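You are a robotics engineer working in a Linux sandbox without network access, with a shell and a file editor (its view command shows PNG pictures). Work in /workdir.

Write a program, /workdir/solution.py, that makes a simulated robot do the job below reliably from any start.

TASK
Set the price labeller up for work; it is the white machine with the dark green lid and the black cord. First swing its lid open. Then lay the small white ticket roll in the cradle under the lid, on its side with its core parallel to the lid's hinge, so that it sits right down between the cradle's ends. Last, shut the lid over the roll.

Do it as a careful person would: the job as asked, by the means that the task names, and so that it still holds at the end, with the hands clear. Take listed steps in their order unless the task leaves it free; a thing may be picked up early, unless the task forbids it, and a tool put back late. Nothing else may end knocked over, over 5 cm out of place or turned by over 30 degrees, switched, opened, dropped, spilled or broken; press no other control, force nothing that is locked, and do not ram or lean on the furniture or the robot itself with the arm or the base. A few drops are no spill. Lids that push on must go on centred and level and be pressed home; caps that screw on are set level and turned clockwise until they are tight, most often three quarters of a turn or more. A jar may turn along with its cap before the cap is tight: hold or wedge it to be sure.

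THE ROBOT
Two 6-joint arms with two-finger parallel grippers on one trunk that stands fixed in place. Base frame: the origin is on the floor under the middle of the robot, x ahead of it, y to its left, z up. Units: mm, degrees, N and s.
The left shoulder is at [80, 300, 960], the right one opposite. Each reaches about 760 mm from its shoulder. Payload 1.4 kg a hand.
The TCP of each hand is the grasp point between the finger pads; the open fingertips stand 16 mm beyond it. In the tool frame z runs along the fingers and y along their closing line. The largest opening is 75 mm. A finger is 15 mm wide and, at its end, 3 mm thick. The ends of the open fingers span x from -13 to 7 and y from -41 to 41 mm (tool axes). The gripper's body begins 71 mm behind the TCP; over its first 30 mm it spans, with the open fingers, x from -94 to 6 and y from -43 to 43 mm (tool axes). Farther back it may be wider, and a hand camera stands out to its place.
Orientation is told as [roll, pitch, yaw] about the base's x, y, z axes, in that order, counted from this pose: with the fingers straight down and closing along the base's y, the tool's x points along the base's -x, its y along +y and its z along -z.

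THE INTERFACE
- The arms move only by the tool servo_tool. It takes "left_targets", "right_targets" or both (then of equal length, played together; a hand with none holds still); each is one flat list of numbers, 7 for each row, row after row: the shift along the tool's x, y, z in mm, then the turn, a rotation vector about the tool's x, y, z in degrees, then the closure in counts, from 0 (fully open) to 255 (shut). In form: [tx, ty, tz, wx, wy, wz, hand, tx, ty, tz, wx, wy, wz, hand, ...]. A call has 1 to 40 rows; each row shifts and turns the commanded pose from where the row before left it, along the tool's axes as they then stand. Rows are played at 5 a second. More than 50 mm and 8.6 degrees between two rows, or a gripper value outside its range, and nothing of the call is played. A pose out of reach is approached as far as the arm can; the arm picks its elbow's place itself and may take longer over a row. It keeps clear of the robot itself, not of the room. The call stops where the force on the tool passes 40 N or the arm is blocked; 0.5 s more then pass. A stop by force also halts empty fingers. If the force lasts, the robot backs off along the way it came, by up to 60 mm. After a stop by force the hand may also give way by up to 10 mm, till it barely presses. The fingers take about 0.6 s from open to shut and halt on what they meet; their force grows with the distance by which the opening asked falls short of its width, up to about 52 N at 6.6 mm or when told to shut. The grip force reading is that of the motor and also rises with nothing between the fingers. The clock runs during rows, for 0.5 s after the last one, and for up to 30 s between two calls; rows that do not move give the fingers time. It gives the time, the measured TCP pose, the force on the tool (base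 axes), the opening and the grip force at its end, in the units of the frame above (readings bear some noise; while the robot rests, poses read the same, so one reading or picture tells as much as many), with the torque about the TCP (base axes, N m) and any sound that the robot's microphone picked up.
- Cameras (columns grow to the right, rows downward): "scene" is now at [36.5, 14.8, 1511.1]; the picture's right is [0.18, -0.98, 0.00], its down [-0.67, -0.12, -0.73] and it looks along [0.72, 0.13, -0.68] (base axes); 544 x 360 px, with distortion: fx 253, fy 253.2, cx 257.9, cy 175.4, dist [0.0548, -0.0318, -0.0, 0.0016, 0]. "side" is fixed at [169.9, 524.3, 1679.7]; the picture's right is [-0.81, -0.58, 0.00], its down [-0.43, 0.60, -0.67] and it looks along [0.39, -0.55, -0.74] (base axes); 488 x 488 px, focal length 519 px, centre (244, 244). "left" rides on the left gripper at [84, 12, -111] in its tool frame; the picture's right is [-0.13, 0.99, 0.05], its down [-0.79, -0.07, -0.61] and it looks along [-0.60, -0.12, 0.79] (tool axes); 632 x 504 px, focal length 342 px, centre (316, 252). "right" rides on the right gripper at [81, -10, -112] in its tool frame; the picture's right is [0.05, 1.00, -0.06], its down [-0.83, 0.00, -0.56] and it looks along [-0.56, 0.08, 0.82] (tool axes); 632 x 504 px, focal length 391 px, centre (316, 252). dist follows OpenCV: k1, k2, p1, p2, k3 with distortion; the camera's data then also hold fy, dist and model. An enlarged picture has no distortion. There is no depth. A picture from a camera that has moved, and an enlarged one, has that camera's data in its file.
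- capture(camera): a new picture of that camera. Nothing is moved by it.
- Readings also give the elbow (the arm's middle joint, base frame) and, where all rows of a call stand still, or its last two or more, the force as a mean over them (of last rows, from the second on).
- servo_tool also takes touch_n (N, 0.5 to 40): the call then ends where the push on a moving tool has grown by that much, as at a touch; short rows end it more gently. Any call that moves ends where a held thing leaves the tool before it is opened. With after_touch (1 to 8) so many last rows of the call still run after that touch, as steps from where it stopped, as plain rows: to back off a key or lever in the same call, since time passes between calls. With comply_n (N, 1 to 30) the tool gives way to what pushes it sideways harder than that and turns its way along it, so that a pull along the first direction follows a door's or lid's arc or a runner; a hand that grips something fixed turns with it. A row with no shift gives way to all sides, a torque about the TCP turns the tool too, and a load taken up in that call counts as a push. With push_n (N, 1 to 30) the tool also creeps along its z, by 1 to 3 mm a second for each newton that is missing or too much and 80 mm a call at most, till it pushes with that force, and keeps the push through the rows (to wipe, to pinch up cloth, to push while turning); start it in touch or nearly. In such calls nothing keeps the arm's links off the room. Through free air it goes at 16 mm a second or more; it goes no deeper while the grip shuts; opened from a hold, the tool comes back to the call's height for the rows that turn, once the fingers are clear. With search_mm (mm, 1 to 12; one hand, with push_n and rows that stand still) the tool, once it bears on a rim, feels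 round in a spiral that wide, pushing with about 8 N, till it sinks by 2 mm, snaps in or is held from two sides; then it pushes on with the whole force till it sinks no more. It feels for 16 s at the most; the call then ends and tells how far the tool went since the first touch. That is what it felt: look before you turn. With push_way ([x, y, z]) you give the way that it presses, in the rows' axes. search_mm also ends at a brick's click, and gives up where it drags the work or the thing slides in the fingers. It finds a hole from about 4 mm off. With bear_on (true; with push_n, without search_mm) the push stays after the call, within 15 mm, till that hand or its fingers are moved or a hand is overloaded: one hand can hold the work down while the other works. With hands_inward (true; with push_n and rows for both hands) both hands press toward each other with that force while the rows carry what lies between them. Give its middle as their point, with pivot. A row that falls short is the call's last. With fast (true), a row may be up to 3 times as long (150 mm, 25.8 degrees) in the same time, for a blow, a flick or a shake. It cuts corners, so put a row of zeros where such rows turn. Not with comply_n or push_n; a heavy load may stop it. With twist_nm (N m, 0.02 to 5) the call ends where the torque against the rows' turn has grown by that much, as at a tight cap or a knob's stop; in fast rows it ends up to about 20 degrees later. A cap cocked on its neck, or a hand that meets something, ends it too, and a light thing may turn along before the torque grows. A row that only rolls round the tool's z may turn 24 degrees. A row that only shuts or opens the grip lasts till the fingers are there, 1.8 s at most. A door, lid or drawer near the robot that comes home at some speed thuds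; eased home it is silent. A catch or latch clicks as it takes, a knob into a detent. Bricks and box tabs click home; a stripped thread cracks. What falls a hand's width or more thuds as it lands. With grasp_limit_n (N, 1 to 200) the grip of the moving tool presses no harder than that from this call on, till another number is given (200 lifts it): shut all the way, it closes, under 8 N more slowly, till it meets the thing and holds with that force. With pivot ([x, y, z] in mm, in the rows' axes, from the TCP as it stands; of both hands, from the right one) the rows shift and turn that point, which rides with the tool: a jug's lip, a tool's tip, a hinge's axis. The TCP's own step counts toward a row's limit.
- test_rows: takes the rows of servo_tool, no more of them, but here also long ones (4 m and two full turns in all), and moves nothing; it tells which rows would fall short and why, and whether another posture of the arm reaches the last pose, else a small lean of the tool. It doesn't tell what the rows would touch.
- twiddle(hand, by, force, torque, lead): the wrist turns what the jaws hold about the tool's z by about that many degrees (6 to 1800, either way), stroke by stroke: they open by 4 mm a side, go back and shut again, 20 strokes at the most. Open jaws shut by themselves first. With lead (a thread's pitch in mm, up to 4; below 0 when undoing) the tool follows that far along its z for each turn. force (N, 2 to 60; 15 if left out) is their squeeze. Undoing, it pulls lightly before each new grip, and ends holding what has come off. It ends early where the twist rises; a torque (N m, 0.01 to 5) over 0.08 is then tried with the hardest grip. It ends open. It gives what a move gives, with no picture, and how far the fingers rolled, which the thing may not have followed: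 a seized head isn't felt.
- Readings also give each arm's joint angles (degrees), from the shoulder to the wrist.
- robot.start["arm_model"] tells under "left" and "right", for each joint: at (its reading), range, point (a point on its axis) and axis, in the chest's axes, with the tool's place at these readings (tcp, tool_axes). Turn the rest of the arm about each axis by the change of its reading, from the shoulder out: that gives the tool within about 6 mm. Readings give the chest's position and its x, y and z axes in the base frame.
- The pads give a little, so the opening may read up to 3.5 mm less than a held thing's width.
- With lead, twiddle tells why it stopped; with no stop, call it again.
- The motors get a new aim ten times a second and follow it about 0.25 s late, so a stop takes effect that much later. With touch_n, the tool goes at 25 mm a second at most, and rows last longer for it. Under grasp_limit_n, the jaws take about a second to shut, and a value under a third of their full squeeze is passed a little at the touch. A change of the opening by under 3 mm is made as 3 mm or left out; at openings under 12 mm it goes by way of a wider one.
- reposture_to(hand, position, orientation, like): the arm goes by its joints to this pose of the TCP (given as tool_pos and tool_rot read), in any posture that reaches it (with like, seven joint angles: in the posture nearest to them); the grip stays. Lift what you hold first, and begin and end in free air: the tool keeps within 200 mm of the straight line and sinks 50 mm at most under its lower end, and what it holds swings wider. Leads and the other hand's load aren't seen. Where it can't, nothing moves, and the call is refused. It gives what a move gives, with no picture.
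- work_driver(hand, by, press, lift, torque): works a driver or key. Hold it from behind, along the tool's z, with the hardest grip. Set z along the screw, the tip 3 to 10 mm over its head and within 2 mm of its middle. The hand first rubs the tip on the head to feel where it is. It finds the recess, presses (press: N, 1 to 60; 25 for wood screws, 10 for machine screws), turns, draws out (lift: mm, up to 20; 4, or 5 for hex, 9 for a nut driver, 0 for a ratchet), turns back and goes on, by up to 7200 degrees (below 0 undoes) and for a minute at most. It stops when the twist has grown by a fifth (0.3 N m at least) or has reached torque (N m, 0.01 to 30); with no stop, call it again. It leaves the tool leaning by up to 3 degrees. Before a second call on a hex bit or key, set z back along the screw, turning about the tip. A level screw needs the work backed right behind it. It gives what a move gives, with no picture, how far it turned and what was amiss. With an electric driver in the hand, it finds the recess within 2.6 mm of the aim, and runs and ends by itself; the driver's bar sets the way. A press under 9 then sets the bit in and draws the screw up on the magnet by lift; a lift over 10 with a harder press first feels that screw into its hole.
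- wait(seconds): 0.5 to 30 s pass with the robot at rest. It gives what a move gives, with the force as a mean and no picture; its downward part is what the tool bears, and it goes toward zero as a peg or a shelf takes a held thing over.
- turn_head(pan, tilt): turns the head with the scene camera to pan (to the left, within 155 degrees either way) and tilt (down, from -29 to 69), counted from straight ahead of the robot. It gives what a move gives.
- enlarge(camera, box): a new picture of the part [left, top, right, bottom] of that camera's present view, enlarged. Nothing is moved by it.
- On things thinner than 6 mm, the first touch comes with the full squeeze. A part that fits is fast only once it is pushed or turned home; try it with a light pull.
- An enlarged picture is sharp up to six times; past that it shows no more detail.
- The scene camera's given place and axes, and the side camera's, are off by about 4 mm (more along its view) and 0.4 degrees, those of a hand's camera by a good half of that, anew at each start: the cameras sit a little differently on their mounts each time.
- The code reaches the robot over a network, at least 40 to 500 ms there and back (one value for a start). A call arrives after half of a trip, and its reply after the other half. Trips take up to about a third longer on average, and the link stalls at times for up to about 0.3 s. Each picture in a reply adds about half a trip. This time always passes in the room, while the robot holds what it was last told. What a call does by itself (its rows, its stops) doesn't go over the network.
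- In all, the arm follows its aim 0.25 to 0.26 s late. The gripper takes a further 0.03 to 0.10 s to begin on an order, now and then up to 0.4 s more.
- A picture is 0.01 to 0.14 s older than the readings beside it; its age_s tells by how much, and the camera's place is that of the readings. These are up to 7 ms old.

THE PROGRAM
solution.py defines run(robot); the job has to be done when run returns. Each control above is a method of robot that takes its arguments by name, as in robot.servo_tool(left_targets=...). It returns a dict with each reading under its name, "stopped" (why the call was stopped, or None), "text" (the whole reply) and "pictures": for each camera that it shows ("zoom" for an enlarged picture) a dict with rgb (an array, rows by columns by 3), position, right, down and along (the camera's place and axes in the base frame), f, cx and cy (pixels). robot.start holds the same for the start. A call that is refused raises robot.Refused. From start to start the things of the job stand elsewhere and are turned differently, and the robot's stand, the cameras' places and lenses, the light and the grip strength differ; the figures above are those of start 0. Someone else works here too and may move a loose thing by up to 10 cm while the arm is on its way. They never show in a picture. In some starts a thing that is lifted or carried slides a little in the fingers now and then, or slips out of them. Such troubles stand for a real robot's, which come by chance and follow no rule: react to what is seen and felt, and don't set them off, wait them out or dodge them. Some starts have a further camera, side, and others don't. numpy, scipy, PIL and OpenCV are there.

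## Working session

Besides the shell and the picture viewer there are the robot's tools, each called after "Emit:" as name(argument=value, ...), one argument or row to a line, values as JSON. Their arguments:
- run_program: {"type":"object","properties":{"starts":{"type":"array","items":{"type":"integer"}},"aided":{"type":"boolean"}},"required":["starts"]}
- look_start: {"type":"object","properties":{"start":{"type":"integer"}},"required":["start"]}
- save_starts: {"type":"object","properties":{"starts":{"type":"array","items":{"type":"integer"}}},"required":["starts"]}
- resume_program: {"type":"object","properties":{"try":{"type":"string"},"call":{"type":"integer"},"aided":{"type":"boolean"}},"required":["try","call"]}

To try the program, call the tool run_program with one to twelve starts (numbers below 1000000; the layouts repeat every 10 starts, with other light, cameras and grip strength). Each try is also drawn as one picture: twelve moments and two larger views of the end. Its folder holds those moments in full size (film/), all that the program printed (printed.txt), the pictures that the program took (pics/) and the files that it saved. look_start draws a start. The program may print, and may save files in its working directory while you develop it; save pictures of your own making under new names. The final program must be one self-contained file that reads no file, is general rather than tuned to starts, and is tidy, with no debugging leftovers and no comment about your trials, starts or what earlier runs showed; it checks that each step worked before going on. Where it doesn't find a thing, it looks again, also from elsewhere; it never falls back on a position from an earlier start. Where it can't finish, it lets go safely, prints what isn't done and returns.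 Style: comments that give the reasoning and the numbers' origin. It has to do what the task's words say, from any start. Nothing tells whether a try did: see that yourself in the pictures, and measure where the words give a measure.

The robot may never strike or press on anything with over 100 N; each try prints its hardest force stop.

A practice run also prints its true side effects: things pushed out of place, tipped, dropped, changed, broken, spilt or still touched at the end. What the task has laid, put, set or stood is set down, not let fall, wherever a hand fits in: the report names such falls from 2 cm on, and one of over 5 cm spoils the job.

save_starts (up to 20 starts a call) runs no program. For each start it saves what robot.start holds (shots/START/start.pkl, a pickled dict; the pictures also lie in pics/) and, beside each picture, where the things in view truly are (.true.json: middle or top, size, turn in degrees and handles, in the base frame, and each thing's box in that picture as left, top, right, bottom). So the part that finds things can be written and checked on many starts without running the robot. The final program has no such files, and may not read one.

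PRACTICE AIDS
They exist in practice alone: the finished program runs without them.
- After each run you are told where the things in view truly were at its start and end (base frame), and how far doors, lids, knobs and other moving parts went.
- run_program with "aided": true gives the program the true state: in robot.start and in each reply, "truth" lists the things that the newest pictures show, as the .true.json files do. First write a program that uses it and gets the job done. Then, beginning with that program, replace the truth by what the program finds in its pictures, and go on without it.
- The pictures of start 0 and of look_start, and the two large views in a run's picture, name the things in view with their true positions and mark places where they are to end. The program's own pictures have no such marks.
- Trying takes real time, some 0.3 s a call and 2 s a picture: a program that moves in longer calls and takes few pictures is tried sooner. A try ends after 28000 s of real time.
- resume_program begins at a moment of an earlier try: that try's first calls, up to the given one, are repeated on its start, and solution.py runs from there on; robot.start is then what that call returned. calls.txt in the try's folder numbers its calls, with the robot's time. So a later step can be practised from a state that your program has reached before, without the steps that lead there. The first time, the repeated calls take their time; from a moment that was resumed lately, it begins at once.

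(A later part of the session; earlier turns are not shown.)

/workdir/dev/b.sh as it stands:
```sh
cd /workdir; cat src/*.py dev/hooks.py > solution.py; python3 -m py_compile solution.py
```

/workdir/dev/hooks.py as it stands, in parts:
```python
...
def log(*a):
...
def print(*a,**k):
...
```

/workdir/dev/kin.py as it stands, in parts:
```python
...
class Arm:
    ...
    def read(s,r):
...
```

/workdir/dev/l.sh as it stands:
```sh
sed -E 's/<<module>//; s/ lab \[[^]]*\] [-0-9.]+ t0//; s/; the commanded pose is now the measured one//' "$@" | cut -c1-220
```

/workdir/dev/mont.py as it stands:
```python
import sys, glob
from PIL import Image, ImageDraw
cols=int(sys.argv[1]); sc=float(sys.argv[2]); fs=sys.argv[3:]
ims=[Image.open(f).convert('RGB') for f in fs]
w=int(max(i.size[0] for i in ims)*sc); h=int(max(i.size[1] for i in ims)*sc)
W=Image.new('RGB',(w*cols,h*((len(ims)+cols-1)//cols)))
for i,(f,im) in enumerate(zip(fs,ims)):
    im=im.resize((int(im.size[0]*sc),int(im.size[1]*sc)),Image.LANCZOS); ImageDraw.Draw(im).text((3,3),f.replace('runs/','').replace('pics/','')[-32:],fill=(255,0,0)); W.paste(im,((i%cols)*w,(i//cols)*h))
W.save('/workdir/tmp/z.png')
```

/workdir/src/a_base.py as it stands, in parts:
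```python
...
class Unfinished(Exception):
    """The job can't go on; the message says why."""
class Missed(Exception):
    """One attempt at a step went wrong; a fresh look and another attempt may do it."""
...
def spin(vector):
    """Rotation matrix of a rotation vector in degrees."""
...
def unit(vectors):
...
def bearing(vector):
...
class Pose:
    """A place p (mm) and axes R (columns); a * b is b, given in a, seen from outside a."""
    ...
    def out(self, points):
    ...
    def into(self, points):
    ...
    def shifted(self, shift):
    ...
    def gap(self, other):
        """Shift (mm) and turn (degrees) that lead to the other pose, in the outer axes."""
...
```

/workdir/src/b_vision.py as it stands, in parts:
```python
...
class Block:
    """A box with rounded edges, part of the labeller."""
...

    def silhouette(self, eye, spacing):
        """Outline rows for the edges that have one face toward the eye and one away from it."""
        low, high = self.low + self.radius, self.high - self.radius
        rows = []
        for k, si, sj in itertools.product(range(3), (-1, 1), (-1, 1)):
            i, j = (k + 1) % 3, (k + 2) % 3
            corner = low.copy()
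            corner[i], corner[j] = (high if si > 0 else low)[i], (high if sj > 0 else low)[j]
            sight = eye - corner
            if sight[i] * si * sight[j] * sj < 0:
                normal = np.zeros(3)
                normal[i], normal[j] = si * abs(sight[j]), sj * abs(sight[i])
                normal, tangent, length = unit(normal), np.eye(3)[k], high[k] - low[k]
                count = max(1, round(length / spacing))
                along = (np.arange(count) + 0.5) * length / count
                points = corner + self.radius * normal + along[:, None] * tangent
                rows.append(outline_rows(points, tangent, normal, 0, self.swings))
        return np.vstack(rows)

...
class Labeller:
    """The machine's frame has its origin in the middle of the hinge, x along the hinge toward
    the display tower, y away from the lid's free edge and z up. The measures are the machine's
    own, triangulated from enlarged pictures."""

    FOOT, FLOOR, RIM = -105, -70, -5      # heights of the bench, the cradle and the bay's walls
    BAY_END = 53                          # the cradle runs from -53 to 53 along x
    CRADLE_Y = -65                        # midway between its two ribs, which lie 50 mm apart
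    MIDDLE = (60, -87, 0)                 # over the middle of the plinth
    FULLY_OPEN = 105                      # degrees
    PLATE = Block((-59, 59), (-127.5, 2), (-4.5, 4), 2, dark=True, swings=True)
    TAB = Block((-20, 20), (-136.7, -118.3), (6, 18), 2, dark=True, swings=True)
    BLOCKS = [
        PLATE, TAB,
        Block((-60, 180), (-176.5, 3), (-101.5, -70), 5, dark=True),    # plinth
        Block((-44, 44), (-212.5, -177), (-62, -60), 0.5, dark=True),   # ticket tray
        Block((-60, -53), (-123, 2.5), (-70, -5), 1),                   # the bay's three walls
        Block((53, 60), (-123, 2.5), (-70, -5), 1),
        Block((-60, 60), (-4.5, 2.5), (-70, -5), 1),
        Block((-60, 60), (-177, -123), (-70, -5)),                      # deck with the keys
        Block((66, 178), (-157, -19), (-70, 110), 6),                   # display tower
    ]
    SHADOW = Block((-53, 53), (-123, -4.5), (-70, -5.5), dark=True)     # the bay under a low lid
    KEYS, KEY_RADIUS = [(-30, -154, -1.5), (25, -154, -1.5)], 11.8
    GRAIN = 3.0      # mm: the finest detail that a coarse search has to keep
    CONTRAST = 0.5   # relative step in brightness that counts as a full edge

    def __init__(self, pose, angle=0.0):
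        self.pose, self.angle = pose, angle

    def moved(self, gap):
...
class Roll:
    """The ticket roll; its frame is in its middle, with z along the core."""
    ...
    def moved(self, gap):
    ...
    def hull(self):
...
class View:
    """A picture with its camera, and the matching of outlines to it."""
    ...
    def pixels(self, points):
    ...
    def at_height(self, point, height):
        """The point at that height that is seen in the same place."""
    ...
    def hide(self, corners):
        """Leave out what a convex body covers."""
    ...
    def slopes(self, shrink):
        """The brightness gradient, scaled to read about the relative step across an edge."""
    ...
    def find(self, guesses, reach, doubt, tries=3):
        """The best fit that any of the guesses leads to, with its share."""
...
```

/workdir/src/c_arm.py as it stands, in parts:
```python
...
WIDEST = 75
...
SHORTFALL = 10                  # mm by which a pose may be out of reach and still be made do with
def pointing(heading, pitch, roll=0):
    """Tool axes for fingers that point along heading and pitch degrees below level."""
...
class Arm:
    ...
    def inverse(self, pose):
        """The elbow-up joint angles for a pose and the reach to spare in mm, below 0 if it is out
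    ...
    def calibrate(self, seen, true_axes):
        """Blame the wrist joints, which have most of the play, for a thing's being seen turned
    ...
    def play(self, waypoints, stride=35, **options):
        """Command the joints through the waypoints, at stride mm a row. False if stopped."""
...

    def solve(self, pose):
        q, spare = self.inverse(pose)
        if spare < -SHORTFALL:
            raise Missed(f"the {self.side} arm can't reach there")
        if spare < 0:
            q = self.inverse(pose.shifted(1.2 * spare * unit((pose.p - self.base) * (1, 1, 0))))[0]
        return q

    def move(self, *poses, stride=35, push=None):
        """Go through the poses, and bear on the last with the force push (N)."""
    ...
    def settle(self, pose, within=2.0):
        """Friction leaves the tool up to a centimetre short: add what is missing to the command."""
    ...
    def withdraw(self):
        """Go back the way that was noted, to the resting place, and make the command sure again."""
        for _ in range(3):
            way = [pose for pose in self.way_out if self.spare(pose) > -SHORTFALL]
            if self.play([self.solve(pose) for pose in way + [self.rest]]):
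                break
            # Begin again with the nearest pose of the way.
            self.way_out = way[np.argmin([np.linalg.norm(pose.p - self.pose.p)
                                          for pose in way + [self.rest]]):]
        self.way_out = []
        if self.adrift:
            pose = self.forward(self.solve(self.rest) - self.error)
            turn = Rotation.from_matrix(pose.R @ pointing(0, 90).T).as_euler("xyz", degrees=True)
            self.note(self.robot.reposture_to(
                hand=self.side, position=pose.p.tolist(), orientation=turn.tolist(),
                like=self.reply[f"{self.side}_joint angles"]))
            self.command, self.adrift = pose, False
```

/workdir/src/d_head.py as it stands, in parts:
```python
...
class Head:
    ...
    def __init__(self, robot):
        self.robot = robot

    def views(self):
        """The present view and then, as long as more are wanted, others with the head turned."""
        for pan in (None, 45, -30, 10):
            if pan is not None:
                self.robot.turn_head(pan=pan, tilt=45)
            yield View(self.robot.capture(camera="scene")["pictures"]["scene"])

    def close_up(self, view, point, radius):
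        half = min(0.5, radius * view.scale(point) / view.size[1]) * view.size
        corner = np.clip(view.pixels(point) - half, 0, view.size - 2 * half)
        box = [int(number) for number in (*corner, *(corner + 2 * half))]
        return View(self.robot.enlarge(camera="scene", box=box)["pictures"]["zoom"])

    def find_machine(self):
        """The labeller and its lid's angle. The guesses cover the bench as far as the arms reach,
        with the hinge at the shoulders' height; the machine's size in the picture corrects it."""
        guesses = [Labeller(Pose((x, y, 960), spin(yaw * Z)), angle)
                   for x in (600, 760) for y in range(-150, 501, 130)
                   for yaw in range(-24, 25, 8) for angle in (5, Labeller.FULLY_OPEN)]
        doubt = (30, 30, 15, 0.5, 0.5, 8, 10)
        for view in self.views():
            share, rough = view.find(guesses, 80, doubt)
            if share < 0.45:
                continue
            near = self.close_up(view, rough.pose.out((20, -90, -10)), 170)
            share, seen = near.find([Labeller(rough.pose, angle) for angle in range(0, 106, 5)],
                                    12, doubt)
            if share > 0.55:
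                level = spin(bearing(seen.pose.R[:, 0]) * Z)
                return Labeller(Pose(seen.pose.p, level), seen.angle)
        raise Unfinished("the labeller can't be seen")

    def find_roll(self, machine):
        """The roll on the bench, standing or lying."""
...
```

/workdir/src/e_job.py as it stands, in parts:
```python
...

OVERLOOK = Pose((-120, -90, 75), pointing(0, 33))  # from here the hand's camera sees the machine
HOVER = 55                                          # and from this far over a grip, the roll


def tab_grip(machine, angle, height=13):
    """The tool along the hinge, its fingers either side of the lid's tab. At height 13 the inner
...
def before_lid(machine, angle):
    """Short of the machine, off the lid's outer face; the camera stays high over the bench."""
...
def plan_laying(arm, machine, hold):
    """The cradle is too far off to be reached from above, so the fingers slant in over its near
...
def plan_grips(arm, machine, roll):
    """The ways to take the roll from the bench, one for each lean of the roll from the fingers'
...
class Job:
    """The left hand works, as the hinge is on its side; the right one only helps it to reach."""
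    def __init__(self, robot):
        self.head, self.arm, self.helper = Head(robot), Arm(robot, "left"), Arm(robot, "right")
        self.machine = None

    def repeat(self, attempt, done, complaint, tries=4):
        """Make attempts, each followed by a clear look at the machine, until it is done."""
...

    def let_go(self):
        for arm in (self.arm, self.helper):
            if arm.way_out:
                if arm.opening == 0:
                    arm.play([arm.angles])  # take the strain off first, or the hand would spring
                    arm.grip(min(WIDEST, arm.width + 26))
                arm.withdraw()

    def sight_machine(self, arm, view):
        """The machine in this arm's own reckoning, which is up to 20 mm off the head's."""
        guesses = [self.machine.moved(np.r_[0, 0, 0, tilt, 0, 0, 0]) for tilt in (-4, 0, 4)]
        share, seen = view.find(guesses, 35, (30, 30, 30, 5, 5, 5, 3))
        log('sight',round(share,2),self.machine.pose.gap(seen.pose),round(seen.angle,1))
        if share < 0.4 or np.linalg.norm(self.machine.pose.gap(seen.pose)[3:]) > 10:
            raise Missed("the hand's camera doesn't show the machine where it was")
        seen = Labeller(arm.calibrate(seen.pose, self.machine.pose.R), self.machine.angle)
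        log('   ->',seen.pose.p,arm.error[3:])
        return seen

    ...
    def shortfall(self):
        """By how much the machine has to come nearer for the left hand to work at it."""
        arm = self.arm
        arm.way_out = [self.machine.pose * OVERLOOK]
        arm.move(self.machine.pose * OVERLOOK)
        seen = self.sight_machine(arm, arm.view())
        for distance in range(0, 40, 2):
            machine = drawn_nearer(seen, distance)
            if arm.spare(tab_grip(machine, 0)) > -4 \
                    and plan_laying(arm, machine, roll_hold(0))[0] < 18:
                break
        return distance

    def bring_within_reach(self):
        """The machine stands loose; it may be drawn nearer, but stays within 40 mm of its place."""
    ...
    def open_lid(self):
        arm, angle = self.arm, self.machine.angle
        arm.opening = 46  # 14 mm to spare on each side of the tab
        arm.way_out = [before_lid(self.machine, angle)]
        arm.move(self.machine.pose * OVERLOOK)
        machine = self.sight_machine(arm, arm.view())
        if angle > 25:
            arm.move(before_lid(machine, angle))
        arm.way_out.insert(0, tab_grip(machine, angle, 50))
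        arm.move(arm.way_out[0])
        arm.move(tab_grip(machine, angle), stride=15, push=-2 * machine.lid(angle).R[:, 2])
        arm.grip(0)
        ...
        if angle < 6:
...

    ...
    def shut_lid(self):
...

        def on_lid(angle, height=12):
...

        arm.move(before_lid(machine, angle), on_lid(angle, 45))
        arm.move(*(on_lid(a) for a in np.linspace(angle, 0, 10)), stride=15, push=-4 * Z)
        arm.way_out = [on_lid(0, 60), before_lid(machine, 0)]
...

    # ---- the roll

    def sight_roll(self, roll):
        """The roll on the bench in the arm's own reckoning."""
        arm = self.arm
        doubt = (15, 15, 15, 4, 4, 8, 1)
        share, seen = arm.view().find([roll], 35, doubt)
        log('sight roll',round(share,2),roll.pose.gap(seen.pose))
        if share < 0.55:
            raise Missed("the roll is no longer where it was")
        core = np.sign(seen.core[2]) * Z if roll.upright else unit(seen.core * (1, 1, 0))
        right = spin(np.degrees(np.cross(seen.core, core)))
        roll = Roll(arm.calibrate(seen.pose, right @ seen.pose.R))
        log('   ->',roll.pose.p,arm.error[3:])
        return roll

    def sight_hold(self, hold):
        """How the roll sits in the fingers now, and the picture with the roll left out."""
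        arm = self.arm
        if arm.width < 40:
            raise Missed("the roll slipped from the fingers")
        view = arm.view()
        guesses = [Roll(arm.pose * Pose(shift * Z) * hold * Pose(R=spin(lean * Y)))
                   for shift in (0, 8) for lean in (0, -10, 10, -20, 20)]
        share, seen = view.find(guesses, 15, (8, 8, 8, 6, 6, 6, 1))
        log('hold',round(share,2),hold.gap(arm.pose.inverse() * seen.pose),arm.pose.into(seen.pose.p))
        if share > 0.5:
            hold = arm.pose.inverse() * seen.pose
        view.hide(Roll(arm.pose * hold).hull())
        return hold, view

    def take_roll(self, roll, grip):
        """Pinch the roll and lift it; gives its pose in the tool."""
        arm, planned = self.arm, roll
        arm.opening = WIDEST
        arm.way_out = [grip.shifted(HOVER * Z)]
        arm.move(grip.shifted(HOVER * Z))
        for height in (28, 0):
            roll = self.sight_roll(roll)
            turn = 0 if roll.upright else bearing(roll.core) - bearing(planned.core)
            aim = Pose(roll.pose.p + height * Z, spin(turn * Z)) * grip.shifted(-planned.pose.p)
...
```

Emit:
run_program(
  starts=[28,9],
  aided=true,
)

```text
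start 28: the program ran to its end; ended at 97 s after 52 calls; force stops 0; side effects: none; picture: runs/015_start28/film.png
truly, at the start (base frame, mm): labeller roll lid middle [764.0, 235.0, 960.0], turned to -0.0 degrees (shut 0.0, open 105.0); ticket roll middle [486.0, 123.0, 883.0], turned 112.0 degrees; right bench drawer middle [467.0, 253.0, 735.0], slid to 0.0 (shut 0.0, open 330.0); print key middle [741.0, 147.0, 956.0], slid to -0.0 (shut 0.0, open 2.0); delivery note middle [650.0, -4.0, 854.0], turned -86.0 degrees; clear key middle [796.0, 151.0, 956.0], slid to -0.0 (shut 0.0, open 2.0)
truly, at the end (base frame, mm): labeller roll lid middle [764.0, 234.0, 960.0], turned to -0.0 degrees (shut 0.0, open 105.0); ticket roll middle [763.0, 237.0, 917.0], turned 95.0 degrees; right bench drawer middle [467.0, 253.0, 735.0], slid to 0.0 (shut 0.0, open 330.0); delivery note middle [650.0, -4.0, 854.0], turned -86.0 degrees; print key middle [741.0, 145.0, 956.0], slid to -0.0 (shut 0.0, open 2.0)
truly, parts that move: labeller roll lid turns from 0 (shut) to 105 (open) degrees: -0 at the start, -0 to 105 on the way, -0 at the end; right bench drawer slides from 0 (shut) to 330 (open) mm: 0 at the start, 0 to 0 on the way, 0 at the end; print key slides from 0 (shut) to 2 (open) mm: -0 at the start, -0 to -0 on the way, -0 at the end; clear key slides from 0 (shut) to 2 (open) mm: -0 at the start, -0 to -0 on the way, -0 at the end; surface spray trigger turns from 0 (shut) to 20 (open) degrees: -0 at the start, -0 to -0 on the way, -0 at the end

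start 9: the program ran to its end; ended at 52 s after 25 calls; force stops 0; side effects: none; picture: runs/015_start9/film.png
truly, at the start (base frame, mm): labeller roll lid middle [773.0, 14.0, 967.0], turned to -0.0 degrees (shut 0.0, open 105.0); ticket roll middle [487.0, 0.0, 890.0], turned 66.0 degrees; delivery note middle [616.0, -200.0, 862.0], turned -97.0 degrees; right bench drawer middle [484.0, 87.0, 742.0], slid to 0.0 (shut 0.0, open 330.0); ink pad middle [779.0, -255.0, 870.0], turned -95.0 degrees; print key middle [734.0, -69.0, 963.0], slid to -0.0 (shut 0.0, open 2.0)
truly, at the end (base frame, mm): labeller roll lid middle [773.0, 14.0, 967.0], turned to -0.0 degrees (shut 0.0, open 105.0); ticket roll middle [487.0, 0.0, 890.0], turned 66.0 degrees; delivery note middle [616.0, -200.0, 862.0], turned -97.0 degrees; ink pad middle [779.0, -255.0, 870.0], turned -95.0 degrees; print key middle [734.0, -69.0, 963.0], slid to -0.0 (shut 0.0, open 2.0); clear key middle [788.0, -75.0, 963.0], slid to -0.0 (shut 0.0, open 2.0)
truly, parts that move: labeller roll lid turns from 0 (shut) to 105 (open) degrees: -0 at the start, -0 to -0 on the way, -0 at the end; right bench drawer slides from 0 (shut) to 330 (open) mm: 0 at the start, 0 to 0 on the way, 0 at the end; print key slides from 0 (shut) to 2 (open) mm: -0 at the start, -0 to -0 on the way, -0 at the end; clear key slides from 0 (shut) to 2 (open) mm: -0 at the start, -0 to -0 on the way, -0 at the end
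Looking again: the left arm can't reach there.
Looking again: the left arm can't reach there.
Looking again: the left arm can't reach there.
Looking again: the left arm can't reach there.
Looking again: the left arm can't reach there.
Looking again: the left arm can't reach there.
Looking again: the left arm can't reach there.
Not done: the lid isn't open.
```

```bash
cd /workdir && sh dev/l.sh runs/015_start28/log.txt | sed -n '/^roll/,$p' | sed -E 's/ F \[[^]]*\]//; s/ @\[[^]]*\]//' | head -n 70
```

```text
roll [473.8 130.4 880.1] [ 0. -0.  1.] [(np.float64(8.8), array([-12.8,  38.9,  70.7,  69.9, -10. , -92.8])), (np.float64(10.5), array([ -16.9,   37.5,   70.6,   71.9,    0. , -106.9])), (inf, array([-22.7,  18.7, 106. ,
l 47.0 move<take_roll at [473.  132.4 967.8] lag [-1.4  0.5  3.3] w 74.5 lid 105.0 roll [486, 123, 883] t0
sight roll 0.89 [  3.8 -10.3   6.6  -0.4   0.5   0. ]
   -> [482.3 120.4 886.5] [ 1.  -0.1 -2.5]
l 48.1 move<take_roll at [480.9 124.  946.7] lag [-1.9  2.1  3.3] w 74.5 lid 105.0 roll [486, 123, 883] t0
l 48.8 move<settle at [482.  121.3 943.5] lag [-1.9  2.   2.8] w 74.5 lid 105.0 roll [486, 123, 883] t0
sight roll 0.75 [-0.4 -0.7 -0.8 -0.2 -0.  -0. ]
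   -> [481.7 120.4 885.4] [ 1.1  0.1 -2.5]
l 50.0 move<take_roll at [481.5 122.8 914. ] lag [-0.9  0.8 -0.9] w 74.5 lid 105.0 roll [486, 123, 883] t0
l 51.5 grip<take_roll at [481.8 122.4 913.4] lag [-0.5  0.7 -0.9] w 55.0 lid 105.0 roll [485, 123, 883] t0
l 52.6 move<take_roll at [480.9 122.6 943.2] lag [-0.9  1.1 -1.3] w 55.0 lid 105.0 roll [484, 123, 912] t0
l 56.4 move<lay_roll at [ 602.7  204.  1015. ] lag [ -4.2  -0.9 -16.6] w 55.0 lid 105.0 roll [631, 207, 998] t64
hold 0.95 [-1.7  0.9  0.7  0.1  0.1  0. ] [-4.5  0.6 28.7]
sight 0.82 [ 4.6 -6.9  9.1  0.8 -0.   0.7] 105.8
   -> [754.  295.2 964.3] [ 1.  -0.9 -2.7]
plan 9.982822726277753 [-14.7 -65.  -20.7] [ 0.8  0.  -0.5] [ 12.  -64.4 -32. ]
l 58.9 move<lay_roll at [ 727.5  225.9 1015.3] lag [-4.6 -1.4 -7.2] w 55.0 lid 105.0 roll [757, 230, 1002] t72
hold 0.98 [-0.2 -0.1  0.2  0.1 -0.3  0. ] [-4.8  0.4 28.8]
l 62.8 move<lay_roll at [743.9 227.2 943.8] lag [ 4.3 -2.9 17.1] w 55.0 lid 105.0 roll [772, 231, 928] t67
at [-16.1 -66.8 -20.5]
l 63.9 grip<lay_roll at [747.  227.  942.8] lag [ 7.3 -2.7 15.7] w 66.0 lid 105.0 roll [763, 237, 917] t90
l 68.3 withdraw<let_go at [ 434.8  419.8 1049.8] lag [ 4.4 -0.2 -0.3] w 66.0 lid 105.0 roll [763, 237, 917] t90
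HEAD machine [747.8 308.  956.6] 5.1 105.9
l 72.7 move<shut_lid at [ 633.8  210.4 1031.8] lag [-2.6  2.7  0.6] w 10.3 lid 105.0 roll [763, 237, 917] t90
sight 0.69 [  5.9 -13.4   2.   -1.3  -0.7   0.5] 103.9
   -> [751.7 297.3 957.4] [ 1.6 -0.7 -1.4]
l 78.1 move<shut_lid at [ 705.6  367.2 1053.4] lag [-4.8  1.1  5.4] w 10.3 lid 105.0 roll [763, 237, 917] t90
l 85.5 move<shut_lid at [725.6 188.8 974.2] lag [11.7 -0.9 55.9] w 10.3 lid 2.4 roll [763, 237, 917] t90
press 18
l 88.1 shut_lid<repeat at [726.7 190.4 974.3] lag [12.7  0.5 55.5] w 10.3 lid 2.3 roll [763, 237, 917] t90
press 23
l 91.1 shut_lid<repeat at [726.8 189.7 970.4] lag [12.7 -0.  51.8] w 10.3 lid -0.0 roll [763, 237, 917] t90 heard: click
l 95.3 withdraw<let_go at [ 434.2  420.2 1049.6] lag [ 3.7  0.7 -0.5] w 10.3 lid -0.0 roll [763, 237, 917] t90
HEAD machine [746.1 308.6 958.1] 4.8 -0.2
```

```bash
cd /workdir && ls runs/015_start28/pics/*.png | tr '\n' ' ' | sed 's#runs/015_start28/pics/##g'; cd runs/015_start28/pics; python3 /workdir/dev/mont.py 3 0.7 $(ls *_left.png | tail -n 7) $(ls *_zoom.png | tail -n 2)
```

```text
000_left.png 000_right.png 000_scene.png 000_side.png 003_scene.png 004_zoom.png 006_left.png 009_left.png 026_scene.png 027_zoom.png 028_scene.png 029_zoom.png 031_left.png 035_left.png 041_left.png 043_left.png 046_left.png 048_left.png 051_scene.png 052_zoom.png 054_left.png 063_scene.png 064_zoom.png 
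```

View /workdir/tmp/z.png

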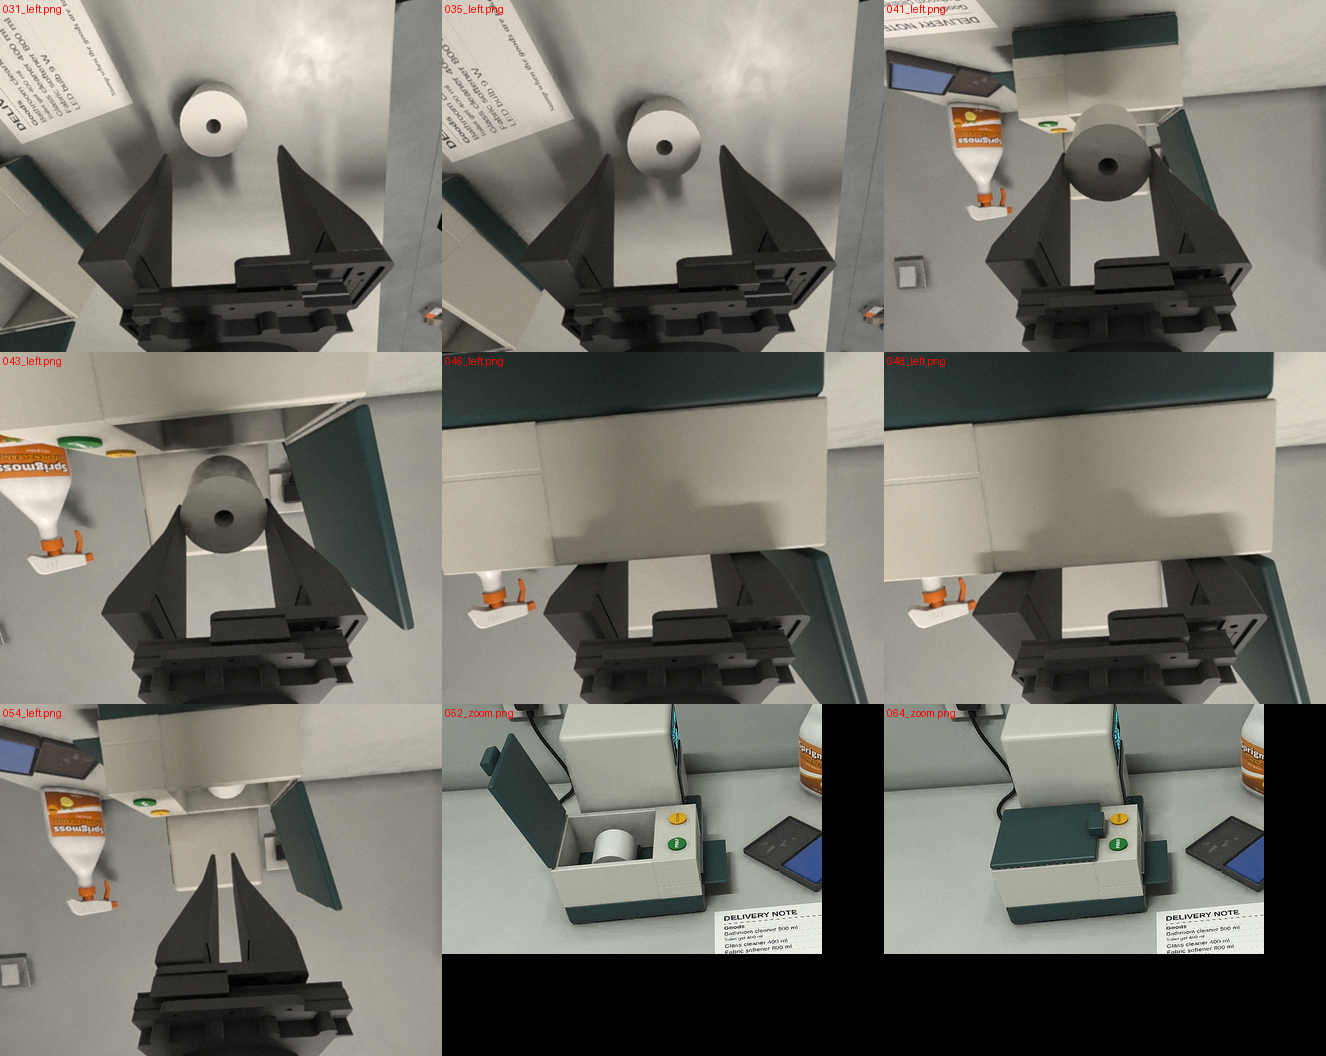

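```bash
cd /workdir && python3 - <<'E'
s=open('src/d_head.py').read()
s=s.replace('''        self.robot = robot

''','''        self.robot = robot
        self.view = None

''',1)
s=s.replace('''            yield View(self.robot.capture(camera="scene")["pictures"]["scene"])''','''            self.view = View(self.robot.capture(camera="scene")["pictures"]["scene"])
            yield self.view''')
s=s.replace('''    def close_up(self, view, point, radius):
''','''    def close_up(self, point, radius):
        view = self.view
''').replace('self.close_up(view, ','self.close_up(')
s+='''
    def find_roll_in_bay(self, machine):
        """The roll in the open machine, in the machine's frame; None if the bay looks empty."""
        height = Labeller.FLOOR + Roll.RADIUS
        near = self.close_up(machine.pose.out((0, Labeller.CRADLE_Y, height + 20)), 85)
        for wall in Labeller.NEAR_WALLS:
            near.hide(machine.pose.out(wall.corners(1.5)))
        ways = [np.eye(3)] + [pointing(heading, 0) for heading in range(0, 180, 15)]
        guesses = [Roll(machine.pose * Pose((0, Labeller.CRADLE_Y, height), way)) for way in ways]
        share, seen = near.find(guesses, 28, (10, 10, 3, 3, 3, 10, 1))
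        place = near.at_height(seen.pose.p, machine.pose.p[2] + height)
        log('in bay',round(share,2),machine.pose.into(place),(seen.core@machine.pose.R).round(2).tolist())
        return Roll(machine.pose.inverse() * Pose(place, seen.pose.R)) if share > 0.6 else None

    def barest(self, spots):
        """The spot on the bench with the fewest edges round it in the last view."""
        strength = np.hypot(*self.view.slopes(1))
        patch = np.array(list(itertools.product(range(-60, 61, 4), range(-60, 61, 4), [0])))

        def clutter(spot):
            u, v = self.view.pixels(spot + patch).T
            return round((map_coordinates(strength, [v, u], order=1, cval=1) > 0.15).mean(), 2)

        return min(spots, key=clutter)
'''
open('src/d_head.py','w').write(s)

s=open('src/b_vision.py').read()
s=s.replace('''    def silhouette(self, eye, spacing):''','''    def corners(self, margin):
        return list(itertools.product(*zip(self.low - margin, self.high + margin)))

    def silhouette(self, eye, spacing):''')
a=s.index('    PLATE = Block'); b=s.index('    SHADOW =')
s=s[:a]+'''    NEAR_WALLS = [
        Block((-60, -53), (-123, 2.5), (-70, -5), 1),                   # the cradle's near end
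        Block((-60, 60), (-4.5, 2.5), (-70, -5), 1),                    # wall under the hinge
        Block((-60, 60), (-177, -123), (-70, -5)),                      # deck with the keys
    ]
    BLOCKS = NEAR_WALLS + [
        Block((53, 60), (-123, 2.5), (-70, -5), 1),                     # the cradle's far end
        Block((66, 178), (-157, -19), (-70, 110), 6),                   # display tower
        Block((-60, 180), (-176.5, 3), (-101.5, -70), 5, dark=True),    # plinth
        Block((-44, 44), (-212.5, -177), (-62, -60), 0.5, dark=True),   # ticket tray
        Block((-59, 59), (-127.5, 2), (-4.5, 4), 2, dark=True, swings=True),       # lid
        Block((-20, 20), (-136.7, -118.3), (6, 18), 2, dark=True, swings=True),    # its tab
    ]
'''+s[b:]
open('src/b_vision.py','w').write(s)

s=open('src/c_arm.py').read()
s=s.replace('''    def solve(self, pose):
        q, spare = self.inverse(pose)
        if spare < -SHORTFALL:
            raise Missed(f"the {self.side} arm can't reach there")
        if spare < 0:
            q = self.inverse(pose.shifted(1.2 * spare * unit((pose.p - self.base) * (1, 1, 0))))[0]
        return q
''','''    def reachable(self, pose):
        """The pose, drawn toward the shoulder by what reach it lacks."""
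        outward = unit((pose.out(-self.HAND) - self.base) * (1, 1, 0))
        return pose.shifted(1.2 * min(0, self.spare(pose)) * outward)

    def solve(self, pose):
        if self.spare(pose) < -SHORTFALL:
            raise Missed(f"the {self.side} arm can't reach there")
        return self.inverse(self.reachable(pose))[0]
''')
s=s.replace('''            way = [pose for pose in self.way_out if self.spare(pose) > -SHORTFALL]
            if self.play([self.solve(pose) for pose in way + [self.rest]]):
                break
            # Begin again with the nearest pose of the way.
            self.way_out = way[np.argmin([np.linalg.norm(pose.p - self.pose.p)
                                          for pose in way + [self.rest]]):]
        self.way_out = []
''','''            if self.play([self.inverse(self.reachable(pose))[0] for pose in way]):
                break
            way = way[np.argmin([np.linalg.norm(pose.p - self.pose.p) for pose in way]):]
''').replace('''make the command sure again."""
''','''make the command sure again."""
        way, self.way_out = self.way_out + [self.rest], []
''')
open('src/c_arm.py','w').write(s)

s=open('src/e_job.py').read()
a=s.index('    # ---- the roll')
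s=s[:a]+'''    # ---- the roll

    def sight_roll(self, roll):
        """The roll on the bench in the arm's own reckoning."""
        arm = self.arm
        share, seen = arm.view().find([roll], 35, (15, 15, 15, 4, 4, 8, 1))
        log('sight roll',round(share,2),roll.pose.gap(seen.pose))
        if share < 0.55:
            raise Missed("the roll is no longer where it was")
        core = np.sign(seen.core[2]) * Z if roll.upright else unit(seen.core * (1, 1, 0))
        level = spin(np.degrees(np.cross(seen.core, core))) @ seen.pose.R
        return Roll(arm.calibrate(seen.pose, level))

    def sight_hold(self):
        """See how the roll sits in the fingers now; gives the picture with the roll left out."""
        arm = self.arm
        if not self.holding:
            raise Missed("the roll slipped from the fingers")
        view = arm.view()
        guesses = [Roll(arm.pose * Pose(shift * Z) * self.hold * Pose(R=spin(lean * Y)))
                   for shift in (0, 8) for lean in range(-30, 31, 10)]
        share, seen = view.find(guesses, 15, (8, 8, 8, 6, 6, 6, 1))
        log('hold',round(share,2),self.hold.gap(arm.pose.inverse() * seen.pose),arm.pose.into(seen.pose.p))
        if share > 0.55:
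            self.hold = arm.pose.inverse() * seen.pose
        view.hide(Roll(arm.pose * self.hold).hull())
        return view

    def take_roll(self, roll, grip):
        """Pinch the roll and lift it. It is looked at twice on the way down, as it may be moved."""
        arm, planned = self.arm, roll
        arm.opening = WIDEST
        arm.way_out = [grip.shifted(HOVER * Z)]
        arm.move(grip.shifted(HOVER * Z))
        for height in (28, 0):
            roll = self.sight_roll(roll)
            turn = 0 if roll.upright else bearing(roll.core) - bearing(planned.core)
            aim = Pose(roll.pose.p + height * Z, spin(turn * Z)) * grip.shifted(-planned.pose.p)
            arm.move(aim, stride=15)
            arm.way_out = [aim.shifted((HOVER - height) * Z)]
            arm.settle(aim)
        arm.grip(0)
        if abs(arm.width - 2 * Roll.RADIUS) > 7:
            raise Missed("the fingers didn't close on the roll")
        self.hold = arm.pose.inverse() * roll.pose

        # Should it have to be put down again: 400 mm from the shoulder every grip is possible.
        spot = self.head.barest([(*(arm.base + spin(heading * Z) @ (400 * X))[:2], self.bench)
                                 for heading in (-15, -5, -25, -35)])
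        turn = spin((bearing(spot - arm.base) - bearing(roll.pose.p - arm.base)) * Z)
        self.aside = Pose((*spot[:2], roll.pose.p[2]), turn) * aim.shifted(-roll.pose.p)
        arm.move(aim.shifted(20 * Z), stride=15)

    def put_roll_aside(self):
        """Set the held roll down on a bare spot, the way up that it was taken."""
        arm = self.arm
        arm.way_out = [self.aside.shifted(HOVER * Z)]
        arm.move(self.aside.shifted(25 * Z), stride=20)
        arm.move(self.aside.shifted(-3 * Z), stride=8, push=-2 * Z)
        arm.grip(WIDEST)

    def load_roll(self):
        roll = self.head.find_roll(self.machine)
        grips = plan_grips(self.arm, self.machine, roll)
        log('roll',roll.pose.p,roll.core,[float(round(g[0],1)) for g in grips],self.arm.solve(grips[0][1]))
        if not grips:
            raise Unfinished("the roll is out of reach")
        sink, grip = grips[0]
        self.take_roll(roll, grip)
        better = plan_grips(self.arm, self.machine, Roll(self.aside * self.hold))
        if sink > 14 and better and better[0][0] < sink - 2:
            self.put_roll_aside()
        else:
            self.lay_roll()

    def lay_roll(self):
        arm = self.arm
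        self.overlook(30)
        machine = self.sight_machine(arm, self.sight_hold())

        def plan():
            sink, pose = plan_laying(arm, machine, self.hold)
            if sink > 42:
                raise Missed("the roll can't be held low enough into the cradle")
            log('plan',sink,pose.p,pose.R[:,2],(pose*self.hold).p)
            return pose

        def over(x, z):
            """The roll's middle there, the fingers as near their last slant as the arm reaches."""
            for ease in range(0, 30, 2):
                tool = spin(-ease * Y) @ last.R
                pose = machine.pose * Pose((x, Labeller.CRADLE_Y, z) - tool @ self.hold.p, tool)
                if arm.spare(pose) > 3:
                    break
            return pose

        last = plan()
        x = min(0, (last * self.hold).p[0])
        # At height 50 the roll clears the rim by 20 mm, and the laden arm sags by up to 17.
        arm.move(over(-70, 55), over(x, 50), stride=20)
        self.sight_hold()
        last = plan()
        arm.way_out[:0] = [over(x, 0), over(x, 55)]
        arm.move(over(x, 0), machine.pose * last, stride=8, push=-1.5 * Z)
        log('at',machine.pose.into(arm.pose.p))
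        if machine.pose.into(arm.pose.p)[2] > last.p[2] + 18:
            raise Missed("the roll caught on the cradle's rim")
        arm.grip(arm.width + 11)  # wider, and the fingers would meet the lid

    def roll_seated(self):
        """Between the ribs the roll has 9 mm of play each way, which lets it turn by 17 degrees."""
        roll = self.head.find_roll_in_bay(self.machine)
        if roll and (abs(roll.core[0]) < 0.94 or abs(roll.pose.p[1] - Labeller.CRADLE_Y) > 18):
            raise Unfinished("the roll is in the bay, but not seated, and the lid is open")
        return roll is not None

    def do(self):
        self.let_go()
        self.machine = self.head.find_machine()
        self.bring_within_reach()
        self.repeat(self.open_lid, lambda: self.machine.angle > 97, "the lid isn't open")
        self.repeat(self.load_roll, self.roll_seated, "the roll isn't in the cradle", 8)
        self.repeat(self.shut_lid, lambda: self.machine.angle < 1.8, "the lid isn't shut")


def run(robot):
    job = Job(robot)
    try:
        job.do()
    except Unfinished as reason:
        job.let_go()
        print(f"Not done: {reason}.")
'''
s=s.replace('''        self.machine = None

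''','''        self.machine = None  # as the head saw it last
        self.hold = None     # the roll's pose in the tool while it is held
        self.aside = None    # and the tool's pose that sets it down on the bench again

    @property
    def bench(self):
        return self.machine.pose.p[2] + Labeller.FOOT

    @property
    def holding(self):
        return self.hold is not None and self.arm.opening == 0 and self.arm.width > 40

''',1)
s=s.replace('''    def let_go(self):
''','''    def let_go(self):
        """Bring both hands to rest, empty."""
        if self.holding:
            self.arm.withdraw()
            with contextlib.suppress(Missed):
                self.put_roll_aside()
        self.hold = None
''')
s=s.replace('''    def sight_machine(self''','''    def overlook(self, back=0):
        """Go where the left hand's camera has the machine's whole front in view."""
        pose = self.machine.pose * Pose((-120 - back, -90, 75), pointing(0, 33))
        self.arm.way_out = [self.arm.reachable(pose)]
        self.arm.move(*self.arm.way_out, stride=25 if self.holding else 35)

    def sight_machine(self''')
s=s.replace('''        arm.way_out = [self.machine.pose * OVERLOOK]
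        arm.move(self.machine.pose * OVERLOOK)
''','''        self.overlook()
''')
s=s.replace('''        arm.way_out = [before_lid(self.machine, angle)]
        arm.move(self.machine.pose * OVERLOOK)
''','''        self.overlook()
''')
s=s.replace('''        if angle > 25:
            arm.move(before_lid(machine, angle))
        arm.way_out.insert(0, tab_grip(machine, angle, 50))
        arm.move(arm.way_out[0])
''','''        arm.way_out = [tab_grip(machine, angle, 50), before_lid(machine, angle)]
        if angle > 25:
            arm.move(arm.reachable(before_lid(machine, angle)))
        arm.move(arm.reachable(tab_grip(machine, angle, 50)))
''')
s=s.replace('''        arm.move(before_lid(machine, angle), on_lid(angle, 45))
''','''        arm.move(*map(arm.reachable, (before_lid(machine, angle), on_lid(angle, 45))))
''')
s=s.replace('''OVERLOOK = Pose((-120, -90, 75), pointing(0, 33))  # from here the hand's camera sees the machine
HOVER = 55                                          # and from this far over a grip, the roll
''','''HOVER = 55  # mm over a grip, where the fingertips clear the roll by 40
''')
open('src/e_job.py','w').write(s)
s=open('src/a_base.py').read()
open('src/a_base.py','w').write('import contextlib\n'+s)
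E
grep -n OVERLOOK src/*.py; sh dev/b.sh
```

```text
(no output)
```

Emit:
run_program(
  starts=[9,5,1,6],
  aided=true,
)

```text
start 9: the program ran to its end; ended at 161 s after 83 calls; force stops 0; side effects: none; picture: runs/016_start9/film.png
truly, at the start (base frame, mm): labeller roll lid middle [773.0, 14.0, 967.0], turned to -0.0 degrees (shut 0.0, open 105.0); ticket roll middle [487.0, 0.0, 890.0], turned 66.0 degrees; delivery note middle [616.0, -200.0, 862.0], turned -97.0 degrees; right bench drawer middle [484.0, 87.0, 742.0], slid to 0.0 (shut 0.0, open 330.0); ink pad middle [779.0, -255.0, 870.0], turned -95.0 degrees; print key middle [734.0, -69.0, 963.0], slid to -0.0 (shut 0.0, open 2.0)
truly, at the end (base frame, mm): labeller roll lid middle [767.0, 31.0, 1013.0], turned to 42.4 degrees (shut 0.0, open 105.0); ticket roll middle [487.0, 0.0, 890.0], turned 66.0 degrees; delivery note middle [616.0, -200.0, 862.0], turned -97.0 degrees; print key middle [697.0, -53.0, 963.0], slid to -0.0 (shut 0.0, open 2.0); ink pad middle [779.0, -255.0, 870.0], turned -95.0 degrees; clear key middle [748.0, -75.0, 963.0], slid to -0.0 (shut 0.0, open 2.0)
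truly, parts that move: labeller roll lid turns from 0 (shut) to 105 (open) degrees: -0 at the start, -0 to 51.8 on the way, 42.4 at the end; right bench drawer slides from 0 (shut) to 330 (open) mm: 0 at the start, 0 to 0 on the way, 0 at the end; print key slides from 0 (shut) to 2 (open) mm: -0 at the start, -0 to -0 on the way, -0 at the end; clear key slides from 0 (shut) to 2 (open) mm: -0 at the start, -0 to -0 on the way, -0 at the end; surface spray trigger turns from 0 (shut) to 20 (open) degrees: -0 at the start, -0 to -0 on the way, -0 at the end
Looking again: the fingers didn't find the ticket tray.
Looking again: the fingers didn't find the ticket tray.
Looking again: the tab slipped from the fingers.
Looking again: the fingers didn't find the lid's tab.
Looking again: the hand's camera doesn't show the machine where it was.
Looking again: the hand's camera doesn't show the machine where it was.
Not done: the lid isn't open.

start 5: the program ran to its end; ended at 209 s after 142 calls; force stops 0; side effects: none; picture: runs/016_start5/film.png
truly, at the start (base frame, mm): labeller roll lid middle [768.0, 42.0, 980.0], turned to 10.1 degrees (shut 0.0, open 105.0); ticket roll middle [504.0, -40.0, 891.0], turned 85.0 degrees; labeller roll bay top [767.0, 43.0, 898.0], turned 3.0 degrees; delivery note middle [646.0, -195.0, 863.0], turned -87.0 degrees; right bench drawer middle [471.0, 67.0, 743.0], slid to 0.0 (shut 0.0, open 330.0); boxed bulb middle [686.0, 579.0, 920.0], turned -18.0 degrees; ink pad middle [840.0, -254.0, 871.0], turned -79.0 degrees; print key middle [742.0, -47.0, 964.0], slid to -0.0 (shut 0.0, open 2.0)
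truly, at the end (base frame, mm): labeller roll lid middle [757.0, 139.0, 1033.0], turned to 104.0 degrees (shut 0.0, open 105.0); ticket roll middle [484.0, -42.0, 891.0], turned 79.0 degrees; delivery note middle [646.0, -195.0, 863.0], turned -87.0 degrees; boxed bulb middle [686.0, 579.0, 920.0], turned -18.0 degrees; toilet gel cap middle [714.0, 676.0, 1057.0], turned -117.0 degrees; print key middle [705.0, -27.0, 964.0], slid to -0.0 (shut 0.0, open 2.0); toilet gel bottle middle [714.0, 676.0, 957.0], turned -117.0 degrees; clear key middle [760.0, -34.0, 964.0], slid to -0.0 (shut 0.0, open 2.0); ink pad middle [840.0, -254.0, 871.0], turned -79.0 degrees
truly, parts that move: labeller roll lid turns from 0 (shut) to 105 (open) degrees: 10.1 at the start, 3.4 to 104 on the way, 104 at the end; right bench drawer slides from 0 (shut) to 330 (open) mm: 0 at the start, 0 to 0 on the way, 0 at the end; print key slides from 0 (shut) to 2 (open) mm: -0 at the start, -0 to -0 on the way, -0 at the end; clear key slides from 0 (shut) to 2 (open) mm: -0 at the start, -0 to -0 on the way, -0 at the end; surface spray trigger turns from 0 (shut) to 20 (open) degrees: -0 at the start, -0 to -0 on the way, -0 at the end
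Looking again: the roll is no longer where it was.
Looking again: the roll is no longer where it was.
Looking again: the roll is no longer where it was.
Looking again: the roll is no longer where it was.
Looking again: the roll is no longer where it was.
Looking again: the roll is no longer where it was.
Looking again: the roll is no longer where it was.
Looking again: the roll is no longer where it was.
Not done: the roll isn't in the cradle.

start 1: the program ran to its end; ended at 128 s after 90 calls; force stops 0; side effects: none; picture: runs/016_start1/film.png
truly, at the start (base frame, mm): labeller roll lid middle [753.0, 69.0, 975.0], turned to -0.0 degrees (shut 0.0, open 105.0); ticket roll middle [481.0, 13.0, 898.0], turned -97.0 degrees; right bench drawer middle [464.0, 143.0, 750.0], slid to 0.0 (shut 0.0, open 330.0); delivery note middle [595.0, -144.0, 869.0], turned -97.0 degrees; ink pad middle [766.0, -186.0, 877.0], turned -88.0 degrees
truly, at the end (base frame, mm): labeller roll lid middle [764.0, 156.0, 1039.0], turned to 105.0 degrees (shut 0.0, open 105.0); ticket roll middle [481.0, 13.0, 898.0], turned -97.0 degrees; delivery note middle [595.0, -144.0, 869.0], turned -97.0 degrees; ink pad middle [766.0, -186.0, 877.0], turned -88.0 degrees; boxed bulb middle [767.0, 601.0, 927.0], turned -83.0 degrees; right bench drawer middle [464.0, 143.0, 750.0], slid to 0.0 (shut 0.0, open 330.0); print key middle [714.0, -12.0, 971.0], slid to -0.0 (shut 0.0, open 2.0)
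truly, parts that move: labeller roll lid turns from 0 (shut) to 105 (open) degrees: -0 at the start, -0 to 105 on the way, 105 at the end; right bench drawer slides from 0 (shut) to 330 (open) mm: 0 at the start, 0 to 0 on the way, 0 at the end; print key slides from 0 (shut) to 2 (open) mm: -0 at the start, -0 to -0 on the way, -0 at the end; clear key slides from 0 (shut) to 2 (open) mm: -0 at the start, -0 to -0 on the way, -0 at the end; surface spray trigger turns from 0 (shut) to 20 (open) degrees: -0 at the start, -0 to -0 on the way, -0 at the end
Looking again: the roll is no longer where it was.
Looking again: the roll is no longer where it was.
Looking again: the roll is no longer where it was.
Looking again: the roll is no longer where it was.
Looking again: the roll is no longer where it was.
Looking again: the roll is no longer where it was.
Looking again: the roll is no longer where it was.
Looking again: the roll is no longer where it was.
Not done: the roll isn't in the cradle.

start 6: the program ran to its end; ended at 165 s after 81 calls; force stops 0; side effects: none; picture: runs/016_start6/film.png
truly, at the start (base frame, mm): labeller roll lid middle [779.0, 154.0, 970.0], turned to 10.9 degrees (shut 0.0, open 105.0); ticket roll middle [487.0, 92.0, 880.0], turned -35.0 degrees; right bench drawer middle [481.0, 157.0, 732.0], slid to 0.0 (shut 0.0, open 330.0); delivery note middle [675.0, -92.0, 852.0], turned -83.0 degrees; print key middle [760.0, 63.0, 953.0], slid to -0.0 (shut 0.0, open 2.0)
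truly, at the end (base frame, mm): labeller roll lid middle [773.0, 159.0, 957.0], turned to -0.0 degrees (shut 0.0, open 105.0); ticket roll middle [777.0, 162.0, 914.0], turned 98.0 degrees; delivery note middle [675.0, -92.0, 852.0], turned -83.0 degrees; right bench drawer middle [481.0, 157.0, 732.0], slid to 0.0 (shut 0.0, open 330.0)
truly, parts that move: labeller roll lid turns from 0 (shut) to 105 (open) degrees: 10.9 at the start, -0 to 105 on the way, -0 at the end; right bench drawer slides from 0 (shut) to 330 (open) mm: 0 at the start, 0 to 0 on the way, 0 at the end; print key slides from 0 (shut) to 2 (open) mm: -0 at the start, -0 to -0 on the way, -0 at the end; clear key slides from 0 (shut) to 2 (open) mm: -0 at the start, -0 to -0 on the way, -0 at the end; surface spray trigger turns from 0 (shut) to 20 (open) degrees: -0 at the start, -0 to -0 on the way, -0 at the end
```

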